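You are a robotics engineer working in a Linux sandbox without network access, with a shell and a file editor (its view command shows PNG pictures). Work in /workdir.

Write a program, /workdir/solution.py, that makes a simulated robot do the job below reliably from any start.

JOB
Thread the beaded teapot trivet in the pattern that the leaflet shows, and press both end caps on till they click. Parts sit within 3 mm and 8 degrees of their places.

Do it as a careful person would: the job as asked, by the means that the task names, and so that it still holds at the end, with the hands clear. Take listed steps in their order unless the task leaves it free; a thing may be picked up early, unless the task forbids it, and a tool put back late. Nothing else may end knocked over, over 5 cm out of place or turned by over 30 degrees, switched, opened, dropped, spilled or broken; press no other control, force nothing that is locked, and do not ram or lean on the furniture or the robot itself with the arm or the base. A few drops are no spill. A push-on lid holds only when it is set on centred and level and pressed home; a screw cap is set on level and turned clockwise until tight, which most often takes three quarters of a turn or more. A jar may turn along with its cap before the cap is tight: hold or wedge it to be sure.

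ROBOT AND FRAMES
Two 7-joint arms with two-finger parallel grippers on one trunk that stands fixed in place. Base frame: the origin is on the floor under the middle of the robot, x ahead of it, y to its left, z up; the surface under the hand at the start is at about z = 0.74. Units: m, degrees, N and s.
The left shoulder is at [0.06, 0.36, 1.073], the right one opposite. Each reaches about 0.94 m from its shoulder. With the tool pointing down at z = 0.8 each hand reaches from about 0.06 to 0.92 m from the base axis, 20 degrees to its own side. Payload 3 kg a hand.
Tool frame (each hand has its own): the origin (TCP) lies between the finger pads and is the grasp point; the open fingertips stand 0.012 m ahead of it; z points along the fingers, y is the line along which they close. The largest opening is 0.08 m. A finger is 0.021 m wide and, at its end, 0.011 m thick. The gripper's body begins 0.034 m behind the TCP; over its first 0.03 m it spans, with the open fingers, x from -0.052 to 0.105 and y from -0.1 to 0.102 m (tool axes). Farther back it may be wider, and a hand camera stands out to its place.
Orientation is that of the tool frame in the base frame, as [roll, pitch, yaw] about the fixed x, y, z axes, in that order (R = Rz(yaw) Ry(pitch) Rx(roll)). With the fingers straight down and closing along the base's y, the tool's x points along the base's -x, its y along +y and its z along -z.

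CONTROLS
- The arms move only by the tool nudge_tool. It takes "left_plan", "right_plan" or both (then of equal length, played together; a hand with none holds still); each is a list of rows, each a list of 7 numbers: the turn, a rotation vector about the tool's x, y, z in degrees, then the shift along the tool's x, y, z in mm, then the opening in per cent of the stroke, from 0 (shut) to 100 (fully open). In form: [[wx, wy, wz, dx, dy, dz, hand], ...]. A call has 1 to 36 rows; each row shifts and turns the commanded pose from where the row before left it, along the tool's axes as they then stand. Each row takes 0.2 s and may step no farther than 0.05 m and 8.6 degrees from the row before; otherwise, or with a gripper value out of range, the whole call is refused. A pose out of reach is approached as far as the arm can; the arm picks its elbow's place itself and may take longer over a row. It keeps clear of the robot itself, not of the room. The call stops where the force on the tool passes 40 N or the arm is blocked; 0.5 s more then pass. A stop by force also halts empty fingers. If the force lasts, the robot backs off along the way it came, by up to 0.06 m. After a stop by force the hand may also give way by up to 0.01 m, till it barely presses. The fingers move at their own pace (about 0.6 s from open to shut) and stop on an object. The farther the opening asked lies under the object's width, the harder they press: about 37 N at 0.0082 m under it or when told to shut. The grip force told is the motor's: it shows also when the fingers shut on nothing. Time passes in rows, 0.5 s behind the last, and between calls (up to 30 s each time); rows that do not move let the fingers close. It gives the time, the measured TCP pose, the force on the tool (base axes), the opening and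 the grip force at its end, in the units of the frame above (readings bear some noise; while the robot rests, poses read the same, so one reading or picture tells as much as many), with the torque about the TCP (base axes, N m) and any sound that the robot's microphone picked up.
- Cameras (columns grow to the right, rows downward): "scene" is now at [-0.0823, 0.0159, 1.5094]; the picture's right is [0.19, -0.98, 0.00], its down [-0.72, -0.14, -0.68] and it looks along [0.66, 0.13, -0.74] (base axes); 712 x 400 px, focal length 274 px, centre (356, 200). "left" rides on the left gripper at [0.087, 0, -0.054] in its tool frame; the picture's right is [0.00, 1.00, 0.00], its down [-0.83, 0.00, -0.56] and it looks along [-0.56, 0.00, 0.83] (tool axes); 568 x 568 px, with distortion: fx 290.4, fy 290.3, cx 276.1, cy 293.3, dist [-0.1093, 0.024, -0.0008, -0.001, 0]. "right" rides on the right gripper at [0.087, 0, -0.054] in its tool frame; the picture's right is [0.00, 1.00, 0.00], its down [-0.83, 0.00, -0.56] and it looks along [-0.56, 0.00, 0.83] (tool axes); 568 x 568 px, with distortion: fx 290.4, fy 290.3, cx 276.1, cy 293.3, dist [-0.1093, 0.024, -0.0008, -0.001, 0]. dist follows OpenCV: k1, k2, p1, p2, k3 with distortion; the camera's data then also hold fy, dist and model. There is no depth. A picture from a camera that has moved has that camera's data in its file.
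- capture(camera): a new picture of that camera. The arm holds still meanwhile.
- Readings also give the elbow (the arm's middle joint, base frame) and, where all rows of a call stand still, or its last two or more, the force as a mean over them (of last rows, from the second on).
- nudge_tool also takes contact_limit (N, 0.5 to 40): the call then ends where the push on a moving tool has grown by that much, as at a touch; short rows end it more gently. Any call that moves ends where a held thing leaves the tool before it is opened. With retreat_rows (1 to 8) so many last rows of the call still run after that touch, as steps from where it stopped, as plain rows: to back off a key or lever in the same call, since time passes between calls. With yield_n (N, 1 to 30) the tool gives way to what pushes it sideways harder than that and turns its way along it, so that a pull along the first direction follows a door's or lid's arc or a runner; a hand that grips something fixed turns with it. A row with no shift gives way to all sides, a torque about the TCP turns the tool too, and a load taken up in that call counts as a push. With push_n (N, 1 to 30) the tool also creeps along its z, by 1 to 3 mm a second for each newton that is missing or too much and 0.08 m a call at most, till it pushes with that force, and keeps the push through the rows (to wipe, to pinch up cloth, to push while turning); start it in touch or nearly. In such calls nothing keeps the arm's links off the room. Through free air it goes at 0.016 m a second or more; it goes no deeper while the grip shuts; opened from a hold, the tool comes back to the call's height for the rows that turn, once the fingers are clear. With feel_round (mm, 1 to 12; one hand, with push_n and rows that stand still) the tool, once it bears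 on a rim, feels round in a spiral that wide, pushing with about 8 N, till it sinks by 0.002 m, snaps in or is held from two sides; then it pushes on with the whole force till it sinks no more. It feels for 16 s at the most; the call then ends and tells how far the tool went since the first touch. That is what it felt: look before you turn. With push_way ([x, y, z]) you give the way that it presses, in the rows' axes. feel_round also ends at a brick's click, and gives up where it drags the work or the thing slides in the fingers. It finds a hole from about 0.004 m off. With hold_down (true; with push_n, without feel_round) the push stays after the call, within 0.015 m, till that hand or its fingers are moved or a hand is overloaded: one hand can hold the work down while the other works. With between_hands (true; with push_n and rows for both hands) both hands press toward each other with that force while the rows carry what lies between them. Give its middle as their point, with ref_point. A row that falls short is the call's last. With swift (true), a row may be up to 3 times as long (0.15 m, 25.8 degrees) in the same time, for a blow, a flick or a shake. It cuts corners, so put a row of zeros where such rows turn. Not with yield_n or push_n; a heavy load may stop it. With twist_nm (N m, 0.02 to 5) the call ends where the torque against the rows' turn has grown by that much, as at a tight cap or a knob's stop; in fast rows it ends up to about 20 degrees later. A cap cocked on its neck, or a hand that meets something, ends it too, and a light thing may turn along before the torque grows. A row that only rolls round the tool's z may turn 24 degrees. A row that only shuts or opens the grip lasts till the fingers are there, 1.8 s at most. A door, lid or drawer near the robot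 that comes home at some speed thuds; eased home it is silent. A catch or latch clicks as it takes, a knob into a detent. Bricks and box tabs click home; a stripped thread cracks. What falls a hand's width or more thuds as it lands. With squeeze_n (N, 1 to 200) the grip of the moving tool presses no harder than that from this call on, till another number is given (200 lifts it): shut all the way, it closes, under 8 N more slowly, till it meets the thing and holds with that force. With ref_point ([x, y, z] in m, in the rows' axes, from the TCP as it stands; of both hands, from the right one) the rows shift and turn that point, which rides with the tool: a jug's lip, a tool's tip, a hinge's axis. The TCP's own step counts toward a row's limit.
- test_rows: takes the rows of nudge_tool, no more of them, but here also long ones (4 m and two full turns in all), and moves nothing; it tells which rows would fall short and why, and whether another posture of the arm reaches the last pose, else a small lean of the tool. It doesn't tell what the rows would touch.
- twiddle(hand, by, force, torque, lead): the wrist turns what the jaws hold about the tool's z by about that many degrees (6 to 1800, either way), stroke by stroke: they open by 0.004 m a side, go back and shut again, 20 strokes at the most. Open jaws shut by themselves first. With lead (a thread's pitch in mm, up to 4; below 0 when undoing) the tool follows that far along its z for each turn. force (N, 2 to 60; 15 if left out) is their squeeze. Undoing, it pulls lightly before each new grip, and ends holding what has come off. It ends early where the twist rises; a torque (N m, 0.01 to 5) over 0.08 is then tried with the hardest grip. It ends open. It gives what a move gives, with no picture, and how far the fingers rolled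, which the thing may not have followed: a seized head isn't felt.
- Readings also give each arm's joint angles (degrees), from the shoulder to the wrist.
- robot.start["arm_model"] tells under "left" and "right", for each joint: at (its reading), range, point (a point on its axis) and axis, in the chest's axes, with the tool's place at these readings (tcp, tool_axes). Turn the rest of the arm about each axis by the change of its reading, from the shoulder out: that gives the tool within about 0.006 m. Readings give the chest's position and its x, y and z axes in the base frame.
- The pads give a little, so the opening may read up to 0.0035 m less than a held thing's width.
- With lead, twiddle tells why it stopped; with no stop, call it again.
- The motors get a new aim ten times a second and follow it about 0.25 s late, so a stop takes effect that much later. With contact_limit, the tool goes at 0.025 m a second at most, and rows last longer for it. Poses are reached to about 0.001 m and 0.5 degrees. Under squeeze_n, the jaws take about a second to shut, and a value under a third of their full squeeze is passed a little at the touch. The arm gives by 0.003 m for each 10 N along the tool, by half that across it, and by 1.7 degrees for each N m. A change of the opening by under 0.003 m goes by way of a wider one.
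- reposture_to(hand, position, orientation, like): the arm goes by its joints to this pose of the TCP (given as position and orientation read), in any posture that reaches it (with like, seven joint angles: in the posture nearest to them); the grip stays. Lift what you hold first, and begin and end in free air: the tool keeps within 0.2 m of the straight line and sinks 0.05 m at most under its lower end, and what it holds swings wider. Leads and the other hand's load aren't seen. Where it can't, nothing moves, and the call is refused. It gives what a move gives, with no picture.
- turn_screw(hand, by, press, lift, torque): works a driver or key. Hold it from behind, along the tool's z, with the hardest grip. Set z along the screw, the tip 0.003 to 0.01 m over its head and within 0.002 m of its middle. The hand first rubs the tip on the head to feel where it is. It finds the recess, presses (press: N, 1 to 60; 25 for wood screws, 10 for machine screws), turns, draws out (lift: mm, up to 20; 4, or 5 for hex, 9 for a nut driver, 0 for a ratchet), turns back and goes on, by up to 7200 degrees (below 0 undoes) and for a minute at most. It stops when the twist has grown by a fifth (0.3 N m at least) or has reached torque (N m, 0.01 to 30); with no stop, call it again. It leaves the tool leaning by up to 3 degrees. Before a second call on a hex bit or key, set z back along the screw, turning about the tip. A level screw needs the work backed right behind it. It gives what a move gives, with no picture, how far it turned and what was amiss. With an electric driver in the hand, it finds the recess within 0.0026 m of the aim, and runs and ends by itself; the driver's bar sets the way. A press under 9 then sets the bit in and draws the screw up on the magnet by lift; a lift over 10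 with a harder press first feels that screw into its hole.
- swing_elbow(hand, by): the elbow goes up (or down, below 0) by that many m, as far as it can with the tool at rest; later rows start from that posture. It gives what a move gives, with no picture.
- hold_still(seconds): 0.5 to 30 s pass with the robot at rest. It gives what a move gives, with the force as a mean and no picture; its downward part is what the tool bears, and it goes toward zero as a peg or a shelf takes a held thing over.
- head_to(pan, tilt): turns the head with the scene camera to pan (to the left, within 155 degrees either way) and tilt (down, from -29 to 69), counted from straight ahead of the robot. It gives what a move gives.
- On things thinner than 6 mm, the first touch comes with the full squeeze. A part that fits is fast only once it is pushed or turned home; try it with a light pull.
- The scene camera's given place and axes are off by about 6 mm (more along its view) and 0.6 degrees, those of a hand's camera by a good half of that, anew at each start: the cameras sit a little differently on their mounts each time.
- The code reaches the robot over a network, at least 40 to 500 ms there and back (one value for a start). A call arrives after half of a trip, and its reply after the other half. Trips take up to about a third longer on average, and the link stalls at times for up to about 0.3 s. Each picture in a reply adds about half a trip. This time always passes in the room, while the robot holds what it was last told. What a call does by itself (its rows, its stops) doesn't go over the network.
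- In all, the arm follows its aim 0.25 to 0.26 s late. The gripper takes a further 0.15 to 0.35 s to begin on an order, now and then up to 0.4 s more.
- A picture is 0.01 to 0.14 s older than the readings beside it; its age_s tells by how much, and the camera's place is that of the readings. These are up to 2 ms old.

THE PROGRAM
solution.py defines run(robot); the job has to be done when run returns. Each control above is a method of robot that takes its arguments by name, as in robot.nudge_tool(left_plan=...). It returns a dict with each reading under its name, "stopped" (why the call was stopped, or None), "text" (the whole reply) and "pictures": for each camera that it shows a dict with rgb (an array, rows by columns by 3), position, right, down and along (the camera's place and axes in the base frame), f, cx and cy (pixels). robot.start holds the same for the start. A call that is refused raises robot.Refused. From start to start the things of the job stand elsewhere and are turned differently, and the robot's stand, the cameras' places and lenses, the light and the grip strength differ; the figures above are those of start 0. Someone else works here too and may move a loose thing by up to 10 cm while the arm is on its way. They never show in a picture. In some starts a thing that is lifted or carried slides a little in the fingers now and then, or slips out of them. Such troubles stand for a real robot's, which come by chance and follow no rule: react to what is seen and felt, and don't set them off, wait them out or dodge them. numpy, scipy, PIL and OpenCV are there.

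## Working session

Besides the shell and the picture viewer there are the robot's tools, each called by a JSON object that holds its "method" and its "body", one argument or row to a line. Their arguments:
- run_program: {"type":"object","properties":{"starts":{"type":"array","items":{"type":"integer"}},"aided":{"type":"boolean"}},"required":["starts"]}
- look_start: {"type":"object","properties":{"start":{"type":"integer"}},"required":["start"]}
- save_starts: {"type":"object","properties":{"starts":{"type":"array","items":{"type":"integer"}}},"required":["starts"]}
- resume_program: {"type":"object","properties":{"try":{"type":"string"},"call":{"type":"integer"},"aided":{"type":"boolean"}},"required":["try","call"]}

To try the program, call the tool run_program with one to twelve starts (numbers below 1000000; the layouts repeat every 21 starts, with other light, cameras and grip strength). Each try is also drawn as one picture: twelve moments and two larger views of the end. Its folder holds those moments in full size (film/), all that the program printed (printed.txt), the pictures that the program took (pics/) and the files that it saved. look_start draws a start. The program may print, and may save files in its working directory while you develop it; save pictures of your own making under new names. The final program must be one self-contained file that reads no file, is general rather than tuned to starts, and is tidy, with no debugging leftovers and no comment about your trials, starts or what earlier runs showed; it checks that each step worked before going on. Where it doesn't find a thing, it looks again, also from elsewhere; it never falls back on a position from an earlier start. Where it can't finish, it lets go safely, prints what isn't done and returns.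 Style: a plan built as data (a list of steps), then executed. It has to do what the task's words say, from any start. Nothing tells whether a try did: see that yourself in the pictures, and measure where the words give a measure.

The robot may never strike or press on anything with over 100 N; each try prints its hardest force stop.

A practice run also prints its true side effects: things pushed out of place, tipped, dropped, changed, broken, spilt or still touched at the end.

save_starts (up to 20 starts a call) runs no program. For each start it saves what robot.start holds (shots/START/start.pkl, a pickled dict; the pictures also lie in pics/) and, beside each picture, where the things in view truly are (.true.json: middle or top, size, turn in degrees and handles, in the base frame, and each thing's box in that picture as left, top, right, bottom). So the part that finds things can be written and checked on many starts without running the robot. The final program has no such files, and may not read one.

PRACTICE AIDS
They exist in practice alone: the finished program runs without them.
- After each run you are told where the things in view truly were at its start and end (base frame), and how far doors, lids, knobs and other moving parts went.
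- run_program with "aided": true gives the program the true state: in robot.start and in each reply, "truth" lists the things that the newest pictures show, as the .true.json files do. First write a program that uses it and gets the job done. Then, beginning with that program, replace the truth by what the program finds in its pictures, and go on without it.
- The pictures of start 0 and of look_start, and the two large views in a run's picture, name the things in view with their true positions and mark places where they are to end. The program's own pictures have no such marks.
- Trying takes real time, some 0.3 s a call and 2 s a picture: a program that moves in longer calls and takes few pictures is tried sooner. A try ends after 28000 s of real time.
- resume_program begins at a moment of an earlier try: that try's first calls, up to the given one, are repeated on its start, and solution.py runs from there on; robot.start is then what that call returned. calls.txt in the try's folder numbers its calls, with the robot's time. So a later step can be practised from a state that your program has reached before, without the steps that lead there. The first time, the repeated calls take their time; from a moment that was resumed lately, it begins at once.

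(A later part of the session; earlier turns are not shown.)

```bash
cd /workdir && cat src/c_round.py src/d_frame.py
```

```text
# ---------------------------------------------------------------- seeing beads and caps


def edge_strength(colours, per_pixel):
    """Contrast per pixel along the last but one axis, with a change of hue counted double."""
    slope = np.gradient(colours, axis=-2) * per_pixel
    grey = slope.mean(-1, keepdims=True)
    return np.sqrt(grey[..., 0] ** 2 + 4 * np.sum((slope - grey) ** 2, axis=-1))


def fit_circle(view, centre, normal, radius, slack, roughness):
    """Fits a circle in a plane to the picture's edges: its middle, its radius, and the share of it that shows."""
    spokes = 60
    pixel = np.linalg.norm(centre - view.place) / view.focal[0]
    angle = np.arange(spokes) * 2 * np.pi / spokes
    design = np.column_stack([np.cos(angle), np.sin(angle), np.ones(spokes)])
    index = np.arange(spokes)
    tolerance = max(0.4 * pixel, roughness)
    for band in (max(slack, 3 * pixel), max(0.1 * radius, 2.5 * pixel)):
        radii = radius + np.arange(-band, band + pixel / 8, pixel / 4)
        colours = view.sample(view.rgb, centre + circle(normal, spokes)[:, None] * np.maximum(radii, 0)[:, None])
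        colours = cv2.GaussianBlur(colours, (0, 0), sigmaX=2.0, sigmaY=0.6, borderType=cv2.BORDER_REPLICATE)
        edge = edge_strength(colours, 4)
        steps = np.linspace(-band, band, 21)
        trials = np.array(list(product(steps, steps, radius + steps[6:15])))
        trials = trials[np.hypot(trials[:, 0], trials[:, 1]) + np.abs(trials[:, 2] - radius) <= band]
        columns = np.round((trials @ design.T - radii[0]) / (pixel / 4)).astype(int).clip(0, len(radii) - 1)
        fit = trials[np.sqrt(edge)[index, columns].mean(1).argmax()]
        peak = (edge * np.exp(-((radii - (design @ fit)[:, None]) / (2 * pixel)) ** 2)).argmax(1)
        for _ in range(4):
            peak = peak.clip(1, len(radii) - 2)
            peak += np.argmax([edge[index, peak + k] for k in (-1, 0, 1)], axis=0) - 1
        peak = peak.clip(1, len(radii) - 2)
        before, top, after = (edge[index, peak + k] for k in (-1, 0, 1))
        found = radii[peak] + np.clip(0.5 * (after - before) / (2 * top - before - after + 1e-6), -1, 1) * pixel / 4
        for _ in range(6):
            weight = np.minimum(top / 4, 1) / (1 + ((found - design @ fit) / tolerance) ** 2)
            fit = np.linalg.lstsq(design * weight[:, None], found * weight, rcond=None)[0]
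        first, second = across(normal)
        centre, radius = centre + fit[0] * first + fit[1] * second, max(fit[2], pixel)
    return centre, radius, np.mean((np.abs(found - design @ fit) < 2 * tolerance) & (top > 1.5))


@dataclass
class Evidence:
    """What is kept of a sighting."""
    place: np.ndarray
    ray: np.ndarray
    distance: float
    worth: float


@dataclass
class Sighting:
    """A round part's outline in one picture: the way to its middle, and how far its size says it is."""
    kind: Kind
    view: View
    local_ray: np.ndarray
    distance: float
    support: float

    @property
    def ray(self):
        return self.view.axes @ self.local_ray

    @property
    def point(self):
        return self.view.place + self.ray * self.distance

    def miss(self, point):
        return np.linalg.norm(np.cross(point - self.view.place, self.ray))

    def evidence(self):
        worth = 4 * (self.support - 0.7) * min(2 * blob_score(self.view, self.kind, self.point), 1)
        return Evidence(self.view.place, self.ray, self.distance, worth)

    def is_clear(self):
        rim = self.point + circle(self.ray, 12) * self.kind.width / 2
        return (self.support > 0.74 and self.view.sees(rim).mean() > 0.8
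                and blob_score(self.view, self.kind, self.point) > 0.3)


def fit_outline(view, kind, centre, slack=0.0037):
    """Fits the outline of a bead or cap near where it is thought to be."""
    roughness = 0.0003 if kind is CAP else 0.00025
    centre, radius, support = fit_circle(view, centre, unit(centre - view.place), kind.width / 2, slack, roughness)
    distance = kind.width / 2 / np.sin(np.arctan(radius / np.linalg.norm(centre - view.place)))
    return Sighting(kind, view, unit(centre - view.place) @ view.axes, distance, support)


def blob_score(view, kind, centres):
    """How far parts at these places would have their colour just inside their outline and another outside."""
    outward = circle(unit(centres - view.place), 16) * kind.width / 2
    core, inner, outer = (view.sample(view.tints, centres[..., None, :] + outward * k) for k in (0.4, 0.78, 1.22))
    change = 1 - np.exp(-0.5 * np.sum(((inner - outer) / (0.14, 0.12, 0.28)) ** 2, axis=-1))
    rim = np.sqrt(likeness(inner, kind)) * change
    return rim.mean(-1) * np.sqrt(np.sqrt(likeness(core, kind)).mean(-1))


def on_board(board, places, inset=0.0):
    return np.all(np.abs(places[..., :2] - board) < BOARD_HALF - inset, axis=-1)


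def resting_height(kind, board, places):
    """The height of the middle of a round part that lies at these places."""
    return np.where(on_board(board, places, -0.003), BOARD_Z + kind.height / 2, TABLE_Z + kind.width / 2)


def peaks(places, score, least, apart):
    """The best places in turn, each well apart from the better ones."""
    while len(places) and score.max() > least:
        place = places[score.argmax()]
        yield place
        keep = np.linalg.norm(places - place, axis=1) > apart
        places, score = places[keep], score[keep]


def search_grid(view, board, step, reach=0.40):
    """Places on the board and on the table round it that a picture shows from near enough."""
    grid = plane_grid(board - BOARD_HALF - (0.01, 0.14), board + BOARD_HALF + (0.12, 0.12), BOARD_Z, step)
    return grid[(np.linalg.norm(grid - view.place, axis=-1) < reach) & view.pixels(grid)[1]]


def find_round_parts(view, board, taken, kinds=ROUND_KINDS):
    """All beads and caps that one picture shows.  `taken` tells of places where none can lie."""
    grid = search_grid(view, board, 0.0025)
    grid[:, 2] = resting_height(RED, board, grid)
    found = []
    for kind in kinds:
        places = grid[view.sample(cv2.GaussianBlur(likeness(view.tints, kind), (0, 0), 4), grid) > 0.2]
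        places = places[view.sees(places) & ~taken(places)]
        for place in peaks(places, blob_score(view, kind, places), 0.3, 0.016):
            sighting = fit_outline(view, kind, place)
            if abs(sighting.distance / np.linalg.norm(place - view.place) - 1) < 0.12 and sighting.is_clear():
                found.append(sighting)
    return found


def locate(kind, evidence, board):
    """Where the lines of sight meet, drawn toward the height at which the part would rest."""
    guess = on_plane(evidence[-1].place, evidence[-1].ray, BOARD_Z + 0.006)
    rows, values = [UP / 0.0015], [resting_height(kind, board, guess) / 0.0015]
    for seen in evidence:
        for side in across(seen.ray):
            rows.append(side / (0.002 * seen.distance))
            values.append(rows[-1] @ seen.place)
        rows.append(seen.ray / (0.04 * seen.distance))
        values.append(rows[-1] @ (seen.place + seen.ray * seen.distance))
    return np.linalg.lstsq(np.array(rows), np.array(values), rcond=None)[0]


def hole_showing(kind, centre, view, ways):
    """For a hole that opens in each of these ways: how well the camera would see it, and how dark it is there."""
    depth, radius = (0.0078, 0.003) if kind is CAP else (0.0106, HOLE_RADIUS)
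    mouths = centre + depth * ways
    inner, outer = (view.sample(view.tints[..., 2], mouths[:, None] + circle(ways, 12) * radius * k) for k in (0.6, 1.55))
    facing = np.clip(dot(ways, unit(view.place - mouths)) - 0.2, 0, 0.5)
    return facing * view.sees(mouths) * 0.2 / np.linalg.norm(centre - view.place), np.sort(outer - inner, axis=1)[:, :8].mean(1)


def bead_axis(kind, centre, views):
    """A bead's axis, and how well its hole shows."""
    weights, contrasts = np.swapaxes([hole_showing(kind, centre, view, sign * WAYS) for view in views for sign in (-1, 1)], 0, 1)
    score = np.sum(weights * contrasts, axis=0) / (weights.sum(0) + 0.2)
    weight = np.maximum(score - 0.8 * score.max(), 0) * (WAYS @ WAYS[score.argmax()] > 0.95)
    axis = unit(weight @ WAYS + 1e-9 * WAYS[score.argmax()])
    return axis * np.sign(axis[2]), score.max()


def outline_misfit(view, centre, axes):
    """How badly a cap's outline against the board fits each of these axes."""
    count = 40
    angle = np.arange(count) * 2 * np.pi / count
    ring, radii = circle(unit(centre - view.place), count), np.arange(0.005, 0.0145, 0.0001)
    points = centre + ring[:, None] * radii[:, None]
    red = view.sample(view.tints[..., 0], points)
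    inner, outer = np.median(red[:, :20]), red[:, -12:].mean(1, keepdims=True)
    share = np.maximum.accumulate(((red - outer) / np.maximum(inner - outer, 0.05))[:, ::-1], axis=1)
    seen = radii[0] + np.clip(3 * share - 1, 0, 1).sum(1) * 0.0001
    clear = (inner - outer[:, 0] > 0.4) & (np.abs(outer[:, 0]) < 0.2) & view.sees(points[:, -1])
    cosines = (axes @ ring.T)[..., None]
    extent = (cosines * CAP_PROFILE[:, 1] + np.sqrt(np.maximum(1 - cosines ** 2, 0)) * CAP_PROFILE[:, 0]).max(-1)
    expected = (extent[:, None] / np.maximum(np.cos(angle[:, None] - angle), 0.01)).min(-1)
    design = np.column_stack([np.ones(count), np.cos(angle), np.sin(angle)]) * clear[:, None]
    misses = (seen - expected) * clear
    return np.log1p(((misses - misses @ design @ np.linalg.pinv(design)) / 0.0002) ** 2).sum(1)


def cap_axis(centre, views):
    """A cap's axis from its hole to its dome, and how much better that fits the pictures than upright does."""
    axes = np.vstack([UP, WAYS[WAYS[:, 2] < 0.75][::2]])
    misfit = np.zeros(len(axes))
    for view in views:
        middle = view.place + (ray := fit_outline(view, CAP, centre).ray) * (ray @ (centre - view.place))
        weight, contrast = hole_showing(CAP, middle, view, -axes)
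        misfit += outline_misfit(view, middle, axes) + 40 * weight * (0.25 - np.clip(contrast, 0, 0.8))
    return axes[misfit.argmin()], misfit[0] - misfit.min()


def calibrate(sightings, board):
    """How a hand's camera sits on its mount, from beads on the board seen from several sides."""
    places, pairs = [], []
    for sighting in sightings:
        place = on_plane(sighting.view.place, sighting.ray, BOARD_Z + sighting.kind.height / 2)
        if sighting.kind is CAP or not on_board(board, place, 0.01):
            continue
        same = [i for i, (kind, p) in enumerate(places) if kind is sighting.kind and np.linalg.norm(p - place) < 0.022]
        if not same:
            places.append((sighting.kind, place))
        pairs.append((same[0] if same else len(places) - 1, sighting))
    if len(pairs) - len(places) < 8:
        return None
    index = np.array([i for i, _ in pairs])
    axes = np.array([s.view.given_axes for _, s in pairs])
    origins = np.array([s.view.given_place for _, s in pairs])
    rays = np.array([s.local_ray for _, s in pairs])
    guess = np.array([place for _, place in places])

    def misses(values):
        mount, points = values[:6], guess + values[6:].reshape(-1, 3)
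        local = np.einsum("nij,ni->nj", axes, points[index] - origins) - mount[3:]
        angles = np.cross(unit(local @ Rotation.from_rotvec(mount[:3]).as_matrix()), rays)
        return np.concatenate([angles.ravel() / 0.0008, values[8::3] / 0.0003, mount / 0.02])

    rough = least_squares(misses, np.zeros(6 + guess.size), loss="soft_l1", x_scale=1e-3).x
    return least_squares(misses, rough, loss="cauchy", x_scale=1e-3).x[:6]
# ---------------------------------------------------------------- seeing the rods and the bars


def row_way(frame):
    """The direction of the row of rods.  A frame is [x, y, turn] of that row's middle."""
    return np.array([-np.sin(np.radians(frame[2])), np.cos(np.radians(frame[2])), 0.0])


def rod_point(frame, rod, z):
    return np.array([frame[0], frame[1], z]) + ROD_OFFSETS[rod] * row_way(frame)


def fit_frame(views, guess, covered, search):
    """Finds the row of rods within `search` of a guess, from their sides above the heights `covered`."""
    step = 0.00025
    shifts = np.arange(-1.5 * search - 0.012, 1.5 * search + 0.012, step)
    half = round(ROD_RADIUS / step)
    responses, slopes = [], []
    for view, rod in product(views, range(4)):
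        heights = np.arange(ROD_TIPS[rod] - 0.006, max(covered[rod] + 0.002, ROD_TIPS[rod] - 0.07), -0.003)
        points = np.array([rod_point(guess, rod, z) for z in heights]).reshape(-1, 3)
        points = points[view.sees(points) & (np.linalg.norm(points - view.place, axis=1) < 0.3)]
        points = points[unit(view.place - points)[:, 2] < 0.95]
        if len(points):
            sideways = unit(np.cross(points - view.place, UP))
            line = points[:, None] + sideways[:, None] * shifts[:, None]
            colours = cv2.GaussianBlur(view.sample(view.rgb, line), (0, 0), sigmaX=1.5, sigmaY=0.6)
            edge = edge_strength(colours, 1.0)
            wood = likeness(view.sample(view.tints, line), ROD) ** 0.3
            responses.append(np.sqrt(np.roll(edge, half, 1) * np.roll(edge, -half, 1)) * wood)
            swing = np.radians(np.cross(UP, ROD_OFFSETS[rod] * row_way(guess)))
            slopes.append(np.column_stack([sideways[:, :2], sideways @ swing]))
    if not responses:
        return None
    responses, slopes = np.concatenate(responses), np.concatenate(slopes)
    index = np.arange(len(slopes))
    moves = np.arange(-search, search + 1e-6, 0.001)
    trials = np.array(list(product(moves, moves, np.arange(-4.0, 4.1))))
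    columns = np.round((trials @ slopes.T - shifts[0]) / step).astype(int).clip(0, len(shifts) - 1)
    fit = trials[np.sqrt(responses)[index, columns].mean(1).argmax()]
    near = responses ** 2 * (np.abs(shifts - (slopes @ fit)[:, None]) < 0.0015)
    strength = np.sqrt(near.max(1))
    near = np.maximum(near - 0.5 * near.max(1, keepdims=True), 0) + 1e-12
    found = near @ shifts / near.sum(1)
    for _ in range(6):
        weight = np.minimum(strength / 3, 1) / (1 + ((found - slopes @ fit) / 0.0004) ** 2)
        hold = np.diag([0.3, 0.3, 0.0003])
        fit = np.linalg.lstsq(np.vstack([slopes * weight[:, None], hold]), np.r_[found * weight, 0, 0, 0], rcond=None)[0]
    note('frame', guess + fit, len(weight), np.mean(weight > 0.5), np.median(np.abs(found - slopes @ fit)))
    return guess + fit if np.mean(weight > 0.5) > 0.35 and np.sum(weight > 0.5) > 20 else None


def bar_axes(way, normal=UP):
    """A bar's own axes: along its length, across it, and through its holes."""
    side = unit(np.cross(normal, way))
    return np.column_stack([way, side, np.cross(way, side)])


def hole_mouths(kind, centre, axes):
    return centre + ROD_OFFSETS[:, None] * axes[..., None, :, 0] + kind.height / 2 * axes[..., None, :, 2]


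def hole_score(view, kind, mouths, normal=UP):
    """How far the picture has dark spots in a bar's wood at these places."""
    ring = circle(normal, 12)
    inner, outer = (view.sample(view.tints, mouths[..., None, :] + ring * radius) for radius in (0.0018, 0.0066))
    contrast = np.sort(outer[..., 2] - inner[..., 2], axis=-1)[..., :8].mean(-1)
    return np.clip(contrast / 0.5, 0, 1) * np.sqrt(likeness(outer, kind)).mean(-1)


def find_bar(view, kind, board, taken):
    """A bar that lies flat, by its row of holes: middle and axes, or None."""
    grid = search_grid(view, board, 0.0015, reach=0.36)
    grid[:, 2] = BOARD_Z + kind.height
    places = grid[view.sample(cv2.GaussianBlur(likeness(view.tints, kind), (0, 0), 4), grid) > 0.15]
    places = places[view.sees(places) & ~taken(places)]
    holes = np.array(list(islice(peaks(places, hole_score(view, kind, places), 0.2, 0.012), 20)))
    best, least = None, 2.9
    for first, second in combinations(holes, 2):
        span = np.linalg.norm(second - first)
        for apart in (1, 2, 3):
            if abs(span / (apart * 0.036) - 1) > 0.12:
                continue
            pitch = (second - first) / apart
            for before in range(4 - apart):
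                mouths = first + (np.arange(4)[:, None] - before) * pitch
                hit = np.linalg.norm(mouths[:, None] - holes, axis=-1).min(1) < 0.004
                body = mouths.mean(0) + np.array([-1.9, -1, 0, 1, 1.9])[:, None] * pitch
                woods = {sort: np.sqrt(likeness(view.sample(view.tints, body), sort)) for sort in BAR_KINDS}
                wood = woods[kind]
                score = hit.sum() + wood.mean() - 0.6 if max(BAR_KINDS, key=lambda sort: woods[sort].mean()) is kind else 0
                if hole_score(view, kind, body[1:-1]).mean() > 0.12:
                    continue  # a dark line, not a row of holes
                if score > least and (hit.all() or wood[[0, -1]].min() > 0.45 and view.sees(body).all()):
                    middle = view.place + (mouths.mean(0) - view.place) * 0.036 / np.linalg.norm(pitch)
                    best, least = (middle - UP * kind.height / 2, bar_axes(unit(pitch))), score
    return best


def find_tipped_bar(views, kind, board, taken, rods_box):
    """A bar that hides its holes, by its colour: on its side, or aslant behind the board.  Middle and axes, or None."""
    step, edge = 0.002, board[0] + BOARD_HALF[0]
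    grid = plane_grid(board - BOARD_HALF - (0.0, 0.08), board + BOARD_HALF + (0.022, 0.0), BOARD_Z + 0.010, step)
    wood = np.zeros(grid.shape[:2], np.float32)
    for view in views:
        near = (unit(view.place - grid)[..., 2] > 0.7) & ~taken(grid)
        near[near] = view.sees(grid[near]) & ~crosses_box(view.place, grid[near], rods_box)
        wood[near] = np.maximum(wood[near], likeness(view.sample(view.tints, grid[near]), kind))
    offsets, fits = plane_grid((-0.1, -0.1), (0.101, 0.101), 0.0, step), []
    for way in circle(UP, 180)[:90]:
        along, aside = np.abs(offsets @ way) - BAR_LENGTH / 2, np.abs(offsets @ np.cross(UP, way))
        parts = [(along < 0) & (aside < 0.006), (along > 0.004) & (along < 0.024) & (aside < 0.006),
                 (along < 0) & (aside > 0.016) & (aside < 0.022)]
        score = cv2.filter2D(wood, -1, sum(k * part / part.sum() for k, part in zip((1, -0.5, -0.5), parts)),
                             borderType=cv2.BORDER_CONSTANT)
        fits.append((score.max(), grid.reshape(-1, 3)[score.argmax()], way))
    score, centre, way = max(fits, key=lambda fit: fit[0])
    note('tipped', kind.name, score, centre, way)
    if score < 0.4:
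        return None
    if centre[0] < edge:
        return centre, bar_axes(way, np.cross(way, UP))
    return np.array([edge + 0.011, centre[1], BOARD_Z]), bar_axes(np.array([0.0, 1.0, 0.0]), unit([1, 0, 0.9]))


def sight_holes(view, kind, centre, axes, slack=0.003):
    """The holes of a bar that show near where they are thought to be: [(hole's number, line of sight)]."""
    found = []
    for number, mouth in enumerate(hole_mouths(kind, centre, axes)):
        rim = mouth + circle(axes[:, 2], 8) * 0.005
        if view.sees(rim).all() and unit(view.place - mouth) @ axes[:, 2] > 0.33:
            steps = np.arange(-slack, slack + 1e-6, 0.001)
            near = mouth + np.array(list(product(steps, steps))) @ axes[:, :2].T
            score = hole_score(view, kind, near, axes[:, 2])
            weight = np.maximum(score - 0.9 * score.max(), 0) + 1e-9
            middle, radius, support = fit_circle(view, weight @ near / weight.sum(), axes[:, 2], HOLE_RADIUS, 0.0015, 0.0002)
            if score.max() > 0.15 and support > 0.6 and abs(radius / HOLE_RADIUS - 1) < 0.3:
                found.append((number, view.place, unit(middle - view.place)))
    return found


def fit_bar(kind, centre, axes, holes, leeway):
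    """Moves a bar so that its holes lie on the lines of sight.  `leeway` is how far it may shift and turn."""
    numbers, places, rays = (np.array(column) for column in zip(*holes))

    def moved(values):
        return centre + axes @ values[:3], axes @ Rotation.from_rotvec([0, *values[3:]], degrees=True).as_matrix()

    def misses(values):
        angles = np.cross(unit(hole_mouths(kind, *moved(values * leeway))[numbers] - places), rays)
        return np.concatenate([angles.ravel() / 0.0015, values])

    centre_now, axes_now = moved(least_squares(misses, np.zeros(5), loss="cauchy").x * leeway)
    missed = np.linalg.norm(np.cross(hole_mouths(kind, centre_now, axes_now)[numbers] - places, rays), axis=1)
    return centre_now, axes_now, [hole for hole, miss in zip(holes, missed) if miss < 0.0015]


def bar_end_heights(view, kind, frame, seat):
    """How far each half of a threaded bar is above its seat, by its far edge; None where that is not seen."""
    way, middle = row_way(frame), np.array([frame[0], frame[1], seat])
    back = np.cross(way, UP)
    back *= np.sign(back @ (middle - view.place))
    lifts = np.arange(-0.008, 0.09, 0.0005)
    heights = []
    for side in (1, -1):
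        edge = middle + side * np.linspace(0.025, 0.07, 15)[:, None] * way + (back * kind.width + UP * kind.height) / 2
        points = edge[:, None] + lifts[:, None] * UP
        inside, outside = (likeness(view.sample(view.tints, points + back * k), kind) ** 0.15 for k in (-0.001, 0.001))
        score = np.median((inside - outside) * view.sees(points), axis=0)
        weight = np.maximum(score - 0.8 * score.max(), 0) * (np.abs(lifts - lifts[score.argmax()]) < 0.005)
        heights.append(weight @ lifts / weight.sum() if score.max() > 0.3 else None)
    return heights
```

```bash
cd /workdir && cat src/e_arm.py src/f_world.py
```

```text
# ---------------------------------------------------------------- arms

UPPER_ARM, UPPER_ARM_SLANT, FOREARM, FOREARM_SLANT = 0.3266, 14.6, 0.3927, 12.1
WRIST_BACK, WRIST_OFFSET = 0.207, 0.088
MAX_SPAN = 0.714
STROKE = 0.080
FINGERTIP = 0.0115
TRAVEL_Z = 0.935
READING_ERROR = 0.0012
GENTLE, FIRM = 3, 200  # squeezes; a round part that slips from a hard squeeze shoots away


class Trouble(Exception):
    """A step did not work; it may be tried again after a new look."""


class DeadEnd(Trouble):
    """A step did not work, and another try would change nothing."""


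class Arm:
    """One arm: what it reaches, how it moves, and what its camera sees."""

    def __init__(self, robot, name):
        self.robot, self.name = robot, name
        self.side = 1.0 if name == "left" else -1.0
        self.reply = robot.start
        self.shoulder = np.add(robot.start["chest position"], robot.start["arm_model"][name]["point"][0])
        self.pose = self.measured(0.0)
        self.opening = min(self.gap, STROKE)
        self.mount = np.zeros(6)
        self.error = self.misreading = np.zeros(3)
        first = View(robot.start["pictures"][name])
        standoff = (first.tool_place - self.pose[:3]) @ first.axes[:, 2]
        self.standoff = standoff - np.clip(standoff, -READING_ERROR, READING_ERROR)  # of the camera's given place
        self.rest = np.array([0.40, self.side * 0.44, 1.04, 0, 0, 0])
        self.max_span = MAX_SPAN
        self.clicks = 0

    def reading(self, key):
        return self.reply[f"{self.name}_{key}"]

    @property
    def gap(self):
        return self.reading("finger_gap")

    def measured(self, yaw_near):
        axes = Rotation.from_euler("xyz", self.reading("orientation"), degrees=True).as_matrix()
        return pose_from(self.reading("position"), axes, yaw_near)

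    def posture(self, poses, swivel=0.0):
        """Wrist centre, forearm direction and the wrist's outward direction; with the elbow up, or swung aside."""
        along = tool_axes(poses)[..., 2]
        back = poses[..., :3] - WRIST_BACK * along
        forearm = back - self.shoulder
        for _ in range(5):
            outward = unit(forearm - dot(forearm, along)[..., None] * along)
            wrist = back - WRIST_OFFSET * outward
            line = unit(wrist - self.shoulder)
            span = np.linalg.norm(wrist - self.shoulder, axis=-1, keepdims=True)
            cosine = (span ** 2 + FOREARM ** 2 - UPPER_ARM ** 2) / (2 * span * FOREARM)
            dip = np.arccos(np.clip(cosine, -1, 1)) + np.radians(FOREARM_SLANT)
            up = unit(UP - line * line[..., 2:])
            up = up * np.cos(np.radians(swivel)) + np.cross(line, up) * np.sin(np.radians(swivel))
            forearm = line * np.cos(dip) - up * np.sin(dip)
        return wrist, forearm, outward

    def joints(self, poses):
        """The joint angles with the elbow up, and the distance from the shoulder to the wrist."""
        wrist, forearm, outward = self.posture(poses)
        axes = tool_axes(poses)
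        span = np.linalg.norm(wrist - self.shoulder, axis=-1)
        heading = np.degrees(np.arctan2(forearm[..., 1], forearm[..., 0]))
        cosine = (span ** 2 - UPPER_ARM ** 2 - FOREARM ** 2) / (2 * UPPER_ARM * FOREARM)
        elbow = np.degrees(np.arccos(np.clip(cosine, -1, 1))) + UPPER_ARM_SLANT + FOREARM_SLANT
        level, hinge = np.cross(UP, forearm), np.cross(forearm, axes[..., 2])
        roll = np.degrees(np.arctan2(dot(np.cross(hinge, level), forearm), dot(hinge, level)))
        twist = np.degrees(np.arctan2(-dot(outward, axes[..., 1]), -dot(outward, axes[..., 0])))
        twist += 360 * np.round((poses[..., 3] - heading - twist) / 360)
        return np.stack([-self.side * heading, angle_between(forearm, UP) - elbow, 0 * span, elbow, self.side * roll,
                         angle_between(forearm, axes[..., 2]), self.side * twist], axis=-1), span

    def reaches(self, poses, spare=0.0, least_bend=17):
        joints, span = self.joints(poses)
        bend = joints[..., 5] + 14 * np.all(np.abs(poses[..., 4:]) < 2, axis=-1)
        return (span < self.max_span - spare) & (span > 0.27) & (bend > least_bend) & (np.abs(joints[..., 6] + 45) < 152)

    def inward(self, pose):
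        """The level way from a pose toward the shoulder."""
        return unit((self.shoulder - pose[:3]) * [1, 1, 0])

    def send(self, rows, **options):
        self.reply = self.robot.nudge_tool(**{f"{self.name}_plan": rows}, **options)
        self.clicks += any(sound in str(self.reply.get("heard")) for sound in ("snap", "click"))
        return self.reply

    def line_to(self, goal, step):
        """Poses along a straight line that ease off toward its end."""
        turn = np.linalg.norm(goal[3:] - self.pose[3:]) + 0.3 * np.abs(goal[4:] - self.pose[4:]).sum()
        length = max(np.linalg.norm(goal[:3] - self.pose[:3]) / step, turn / 7.5, 1e-6)
        tail = [share for share in (0.5, 0.2, 0.06) if share < 0.6 * length]
        while sum(tail) > 0.8 * length:
            tail.pop(0)
        count = int(np.ceil(length - sum(tail)))
        shares = np.cumsum([(length - sum(tail)) / count] * count + tail) / length
        return self.pose + shares[:, None] * (goal - self.pose)

    def follow(self, path, **options):
        """Moves through poses, one to a row.  True if it got to the last, False if it was stopped or fell short."""
        for first in range(0, len(path), 36):
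            poses = np.vstack([self.pose, path[first:first + 36]])
            axes = tool_axes(poses)
            turns = Rotation.from_matrix(axes[:-1].transpose(0, 2, 1) @ axes[1:]).as_rotvec(degrees=True)
            shifts = np.einsum("nij,ni->nj", axes[:-1], np.diff(poses[:, :3], axis=0)) * 1000
            grip = np.full((len(turns), 1), 100 * self.opening / STROKE)
            reply = self.send(np.hstack([turns, shifts, grip]).tolist(), **options)
            now = self.measured(poses[-1, 3])
            astray = np.linalg.norm(now[:3] - poses[-1, :3]) > 0.012 or np.abs(now[3:] - poses[-1, 3:]).max() > 4
            if reply["stopped"] or "out of reach" in reply["text"] or astray:
                self.pose = self.measured((poses[-1, 3] + self.pose[3]) / 2)
                return False
            self.pose = poses[-1]
        return True

    def move(self, goal, step=0.04, **options):
        return self.follow(self.line_to(np.asarray(goal, float), step), **options)

    def set_opening(self, opening, squeeze=FIRM):
        self.opening = float(np.clip(opening, 0.0, STROKE))
        self.send([[0, 0, 0, 0, 0, 0, 100 * self.opening / STROKE]] * 2, squeeze_n=squeeze)

    def press(self, force):
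        """From a touch, presses along the fingers and then lifts off."""
        grip = 100 * self.opening / STROKE
        self.send([[0, 0, 0, 0, 0, 0, grip]] * 8, push_n=force)
        note('push', force, self.reply.get("heard"), self.reading('contact_force'), self.reading('position'), self.reply['stopped'])
        self.send([[0, 0, 0, 0, 0, -5, grip]] * 7)
        self.pose = self.measured(self.pose[3])

    @property
    def elbow_swing(self):
        return abs(self.reading("joint angles")[2])

    def raise_elbow(self):
        """Wide turns of the wrist take the elbow aside, where the arm reaches less and is in its own way."""
        if self.elbow_swing > 30:
            self.reply = self.robot.swing_elbow(hand=self.name, by=0.3)
            note('elbow', self.name, self.reading("joint angles"))
        if self.elbow_swing > 70:
            self.untwist()

    def untwist(self):
        """Turns back an upper arm that has gone right round: high up, where it stands upright and the hand stays put."""
        self.rise()
        pose = self.pose
        self.move([*(self.shoulder - 0.52 * self.inward(pose))[:2], 1.05, pose[3], 0, 0])
        if self.pose[2] > 1.0:
            self.centre_elbow()
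        self.go(pose)

    def centre_elbow(self):
        """Brings the elbow right to the top, where it is known how near the wrist comes to things."""
        if self.elbow_swing > 4 and (self.elbow_swing <= 70 or self.pose[2] > 1.0):
            orientation = Rotation.from_matrix(tool_axes(self.pose)).as_euler("xyz", degrees=True)
            with suppress(self.robot.Refused):
                self.reply = self.robot.reposture_to(hand=self.name, position=self.pose[:3].tolist(), orientation=orientation.tolist(),
                                                     like=self.joints(self.pose)[0].tolist())
            note('centred', self.name, self.reading("joint angles"), np.subtract(self.reading('position'), self.pose[:3]) * 1000)

    def look(self):
        """Takes a picture; its camera also tells where the hand truly is."""
        picture = self.robot.capture(camera=self.name)["pictures"][self.name]
        place = picture["position"] - self.standoff * np.array(picture["along"])
        view = View({**picture, "position": place}, self.mount, self.gap)
        self.error = view.tool_place - self.pose[:3]
        self.misreading = view.tool_place - self.reading("position")
        return view

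    def true_place(self):
        return self.reading("position") + self.misreading

    def aim(self, pose):
        """What to command for the hand to be at a pose near its last picture."""
        return shifted(pose, -self.error)

    def go(self, goal, step=0.04):
        """Moves through free air, where nothing ought to stop the hand."""
        for _ in range(3):
            if self.move(goal, step):
                return
            if self.reply["stopped"]:
                raise Trouble(f"the {self.name} hand was stopped: {self.reply['stopped']}")
        self.max_span -= 0.002
        raise Trouble(f"the {self.name} hand did not get there")

    def rise(self, step=0.03):
        if self.pose[2] < TRAVEL_Z - 0.003:
            self.go(at_height(self.pose, TRAVEL_Z), step)

    def travel(self, goal, elbow_up=False):
        """Goes up, across above the trivet, and down to a pose; by way of a nearer place if the reach asks it."""
        self.rise()
        self.raise_elbow()
        above = at_height(goal, max(goal[2], TRAVEL_Z))
        path = self.pose + np.linspace(0.05, 0.95, 19)[:, None] * (above - self.pose)
        if not self.reaches(path, spare=-0.002, least_bend=5).all():
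            near = self.shoulder - 0.58 * self.inward(above)
            near[2] = max(above[2], self.pose[2])
            for pose in (self.pose, above):
                self.go(np.array([*near, np.clip(pose[3] * self.side, -180, 60) * self.side, 0, 0]))
        self.go(above)
        if above[2] > goal[2]:
            self.raise_elbow()
            if elbow_up:
                self.centre_elbow()
            self.go(goal, 0.03)

    def viewpoint(self, target, yaw, pitch, distance, lowest=TRAVEL_Z, slant=22):
        """A pose within reach from which the camera has the target in the clear part of its picture."""
        pose = np.array([0, 0, 0, yaw, pitch, 0], float)
        sight = CAMERA_PLACE + distance * np.array([-np.sin(np.radians(slant)), 0.0, np.cos(np.radians(slant))])
        pose[:3] = target - tool_axes(pose) @ sight
        pose[2] = max(pose[2], lowest)
        nearer = (shifted(pose, pull * self.inward(pose)) for pull in np.arange(0.0, 0.3, 0.01))
        return next((pose for pose in nearer if self.reaches(pose, spare=0.01)), None)

    @property
    def parked(self):
        return np.linalg.norm(self.pose[:3] - self.rest[:3]) < 0.02

    def park(self):
        if not self.parked:
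            self.travel(self.rest)
# ---------------------------------------------------------------- what is where


@dataclass(eq=False)
class Part:
    """A loose part.  The last of its axes runs through its hole; a bar's first runs along it."""
    kind: Kind
    centre: np.ndarray
    axes: np.ndarray = field(default_factory=lambda: np.eye(3))
    evidence: list = field(default_factory=list)
    seen_in: object = None  # the name of the last view that showed it
    inspected: bool = False
    credit: float = 0.0

    @property
    def tilt(self):
        return angle_between(self.axes[:, 2], UP)

    @property
    def is_upright(self):
        return self.tilt < (3.5 if self.kind.shape == "bar" else 14)

    @property
    def size(self):
        return np.array([BAR_LENGTH if self.kind.shape == "bar" else self.kind.width, self.kind.width, self.kind.height])

    @property
    def upright_size(self):
        """How tall the part is as it lies."""
        if self.kind.shape == "bar":
            return np.abs(self.axes[2, 1:]) @ (self.kind.width, self.kind.height)
        return self.kind.height if self.is_upright else self.kind.width

    @property
    def grip_width(self):
        """How wide the part is as it lies."""
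        return np.abs(self.axes[2, 1:]) @ (self.kind.height, self.kind.width) if self.kind.shape == "bar" else self.kind.width

    @property
    def grip_width_in_hand(self):
        return self.kind.height if self.kind.shape == "bar" and abs(self.axes[1, 2]) > 0.7 else self.kind.width

    @property
    def trust(self):
        if self.kind.shape == "bar":
            return 3.0
        return self.credit + sum(seen.worth for seen in self.evidence)

    def distance_to(self, other):
        return np.linalg.norm(self.spheres(0)[:, None, :2] - other.spheres(0)[:, :2], axis=-1).min()

    def set_axis(self, axis):
        self.axes = np.column_stack([*across(axis), axis])

    def judge_axis(self, views):
        """Finds how a bead or cap lies.  A bead that hides its hole is on its side."""
        if self.kind is CAP:
            axis, score = cap_axis(self.centre, views)
            note('axis', self.kind.name, axis, round(score, 2), len(views))
            self.set_axis(axis if score > 5 + 2 * len(views) else UP)
        else:
            axis, score = bead_axis(self.kind, self.centre, views)
            note('axis', self.kind.name, axis, round(score, 2), len(views))
            self.set_axis(axis if score > 0.25 else unit([0.0, 1.0, 0.01]))
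        if self.is_upright:
            self.set_axis(UP)

    def square_in_hand(self, width):
        """What closing fingers do to a part given in the tool frame: they centre it, and square a bar."""
        self.centre[1] = 0.0
        if self.kind.shape == "bar":
            way = unit(self.axes[:, 0] * [1, 0, 1])
            closing = 1 if width == self.kind.width else 2
            pressed = np.array([0.0, np.copysign(1, self.axes[1, closing]), 0.0])
            self.axes = bar_axes(way, pressed if closing == 2 else np.cross(way, pressed))

    def settle(self):
        """How a part comes to lie when it is let go of on the board."""
        self.credit = 1.0
        if self.kind.shape == "bar":
            way = unit(self.axes[:, 0] * [1, 1, 0])
            self.axes = bar_axes(way, UP if self.tilt < 45 else np.cross(way, UP))
        elif self.tilt < 25:
            self.set_axis(UP)

    def spheres(self, margin):
        """The part as spheres [x, y, z, radius]."""
        if self.kind.shape != "bar":
            return np.array([[*self.centre, self.kind.width / 2 + margin]])
        half = self.size / 2 - 0.002
        local = np.array(list(product(np.linspace(-1, 1, 26), np.linspace(-1, 1, 3), (-1, 1)))) * half
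        return spheres(self.centre + local @ self.axes.T, 0.0025 + margin)


def spheres(points, radius):
    points = np.asarray(points, float).reshape(-1, 3)
    return np.column_stack([points, np.full(len(points), radius)])


def line(start, end, step=0.004):
    return np.linspace(start, end, int(np.linalg.norm(np.subtract(end, start)) / step) + 2)


def seat_of(step):
    """The height of the middle of the pattern's part at this step, once it is on."""
    kind, rod = PATTERN[step]
    below = [k.height for k, r in PATTERN[:step] if r is None or r == (rod or 0)]
    return BASE_Z + sum(below) + kind.height / 2


class World:
    """The board, the row of rods with what is on it, and the loose parts."""

    def __init__(self, board):
        self.board = board
        self.frame = np.array([*(board + JIG_PLACE), 0.0])
        self.done = 0
        self.parts = []
        self.failed = []
        self.last_place = {}

    def seated(self, step):
        """The part of a step of the pattern, in its place on the rods."""
        kind, rod = PATTERN[step]
        if rod is None:
            return Part(kind, np.array([*self.frame[:2], seat_of(step)]), bar_axes(row_way(self.frame)))
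        return Part(kind, rod_point(self.frame, rod, seat_of(step)))

    def covered(self):
        """Up to what height each rod is filled."""
        return [BASE_Z + sum(k.height for k, r in PATTERN[:self.done] if r in (None, rod)) for rod in range(4)]

    def trivet_box(self, top=None):
        """The room that the trivet takes, as high as it is built or up to some height."""
        low = np.array([self.frame[0] - 0.013, self.frame[1] - 0.078, BASE_Z])
        return np.array([low, [low[0] + 0.026, low[1] + 0.156, (top or max(self.covered())) + 0.001]])

    def wanted(self, kind):
        return sum(k is kind for k, _ in PATTERN[self.done:])

    def loose(self, kind):
        """The parts of a kind that are surely there, the best seen first."""
        parts = sorted((p for p in self.parts if p.kind is kind), key=lambda p: -p.trust)
        return [p for p in parts if p.trust > 0.9][:self.wanted(kind)]

    def all_loose(self):
        return [part for kind in ROUND_KINDS + BAR_KINDS for part in self.loose(kind)]

    def missing(self):
        return [kind for kind in ROUND_KINDS + BAR_KINDS if len(self.loose(kind)) < self.wanted(kind)]

    def without(self, part):
        """The world as it would be with a part taken away."""
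        other = copy(self)
        other.parts = [p for p in self.parts if p is not part]
        return other

    def forget(self, part):
        self.parts.remove(part)
        self.last_place[part.kind] = part.centre

    def in_jig(self, places):
        return np.all(np.abs(places[..., :2] - self.board - JIG_PLACE) < JIG_HALF + 0.004, axis=-1)

    def taken(self, places):
        """Places where the jig or a bar is, so that no bead or cap can be."""
        taken = self.in_jig(places)
        for bar in (p for p in self.parts if p.kind.shape == "bar"):
            offset = (places - bar.centre) * [1, 1, 0]
            along = offset @ bar.axes[:, 0]
            aside = np.linalg.norm(offset - along[..., None] * bar.axes[:, 0], axis=-1)
            taken = taken | (np.abs(along) < BAR_LENGTH / 2 + 0.004) & (aside < 0.015)
        return taken

    def notice(self, views):
        """Brings the loose parts up to date with new pictures."""
        for kind in BAR_KINDS:
            if self.wanted(kind):
                self.notice_bar(kind, views)
        for view in views:
            self.notice_round_parts(view)

    def notice_round_parts(self, view):
        for sighting in find_round_parts(view, self.board, self.taken):
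            near = [p for p in self.parts if p.kind is sighting.kind and sighting.miss(p.centre) < 0.012]
            part = min(near, key=lambda p: sighting.miss(p.centre), default=None)
            if part is None:
                part = Part(sighting.kind, sighting.point)
                self.parts.append(part)
            elif part.seen_in == view.name:
                continue
            elif sighting.miss(part.centre) > 0.003:
                if sighting.support < 0.85:
                    continue
                part.evidence, part.inspected = [], False
            part.evidence = part.evidence[-5:] + [sighting.evidence()]
            part.centre, part.seen_in = locate(part.kind, part.evidence, self.board), view.name
        for part in [p for p in self.parts if p.kind.shape != "bar" and p.seen_in != view.name]:
            if self.in_plain_sight(view, part, part.centre) and blob_score(view, part.kind, part.centre) < 0.15:
                self.forget(part)

    def in_plain_sight(self, view, part, point):
        """Whether nothing that is known hides a point of a part from a camera."""
        ray, distance = unit(point - view.place), np.linalg.norm(point - view.place)
        others = self.standing([p for p in self.parts if p is not part], self.done)
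        offsets = others[:, :3] - view.place
        hides = (np.linalg.norm(np.cross(offsets, ray), axis=1) < others[:, 3] + 0.002) & (offsets @ ray < distance)
        return distance < 0.33 and ray[2] < -0.5 and not hides.any() and view.sees(point + circle(ray, 8) * 0.012).all()

    def notice_bar(self, kind, views):
        known = next((p for p in self.parts if p.kind is kind), None)
        leeway = np.array([0.01, 0.01, 0.002, 2.0, 8.0])

        def confirmed(centre, axes, slack):
            holes = [hole for view in views if np.linalg.norm(view.place - centre) < 0.36
                     for hole in sight_holes(view, kind, centre, axes, slack)]
            level = bar_axes(unit(axes[:, 0] * [1, 1, 0]))
            resting = np.array([*centre[:2], BOARD_Z + kind.height / 2 if centre[2] > BOARD_Z else centre[2]])
            return fit_bar(kind, resting, level, holes, leeway) if holes else (centre, axes, [])

        def count(holes):
            return len({number for number, _, _ in holes})

        if known is not None and known.tilt < 30:
            centre, axes, holes = confirmed(known.centre, known.axes, 0.004)
            expected = sum(any(self.in_plain_sight(view, known, mouth) for view in views)
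                           for mouth in hole_mouths(kind, known.centre, known.axes))
            if count(holes) >= max(2, expected):
                known.centre, known.axes = centre, axes
                return
            if expected < 2:
                return
        elif known is not None and len(views) == 1:
            return
        guesses = [guess for view in views if (guess := find_bar(view, kind, self.board, self.in_jig))]
        fits = [confirmed(centre, axes, 0.006) for centre, axes in guesses]
        centre, axes, holes = max(fits, key=lambda fit: len(fit[2]), default=(None, None, []))
        found = (centre, axes) if count(holes) >= 3 else None
        if found is None and len(views) > 1:
            found = find_tipped_bar(views, kind, self.board, self.in_jig, self.trivet_box(ROD_TIPS.max()))
        if known is None:
            self.parts += [Part(kind, *found)] if found else []
        elif found:
            known.centre, known.axes = found
        elif known.tilt < 30:
            self.forget(known)

    def standing(self, parts, steps):
        """The rods, the pattern's first steps on them, and loose parts, as spheres with a safety margin."""
        rods = [spheres(line(rod_point(self.frame, rod, BASE_Z), rod_point(self.frame, rod, tip - 0.002), 0.005), 0.0055)
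                for rod, tip in enumerate(ROD_TIPS)]
        return np.concatenate(rods + [self.seated(step).spheres(0.002) for step in range(steps)]
                              + [part.spheres(0.001) for part in parts])

    def fixtures(self):
        """The jig and the pegs as spheres."""
        middle = self.board + JIG_PLACE
        jig = [[*(middle + (JIG_HALF - 0.002) * (u, v)), JIG_Z - 0.002]
               for u, v in product(np.linspace(-1, 1, 7), np.linspace(-1, 1, 29))]
        pegs = [[*(self.board + peg), BOARD_Z + 0.003] for peg in PEGS]
        return np.concatenate([spheres(jig, 0.0035), spheres(pegs, 0.0045)])

    def surroundings(self):
        """The ropes and the board's edges as spheres."""
        x, y = self.board
        ropes = [spheres(line([x + dx, y + start, TABLE_Z + 0.0078], [x + dx, y + end, TABLE_Z + 0.0078]), radius)
                 for dx, start, end, radius in ROPES]
        corners = [[*(self.board + BOARD_HALF * sign), BOARD_Z] for sign in ((-1, -1), (1, -1), (1, 1), (-1, 1))]
        return np.concatenate(ropes + [spheres(line(a, b, 0.006), 0.0005) for a, b in zip(corners, corners[1:])])

    def distance_to_rods(self, part):
        rods = np.array([rod_point(self.frame, rod, 0.0)[:2] for rod in range(4)])
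        return np.linalg.norm(part.spheres(0)[:, None, :2] - rods, axis=-1).min()

    def obstacles(self, without, finished=False, loose=True):
        """All that a hand must keep clear of; with the trivet as it is now, or as it will be."""
        others = [part for part in self.parts if loose and part is not without]
        steps = len(PATTERN) - 1 if finished else self.done
        return np.concatenate([self.standing(others, steps), self.fixtures(), self.surroundings()])
```

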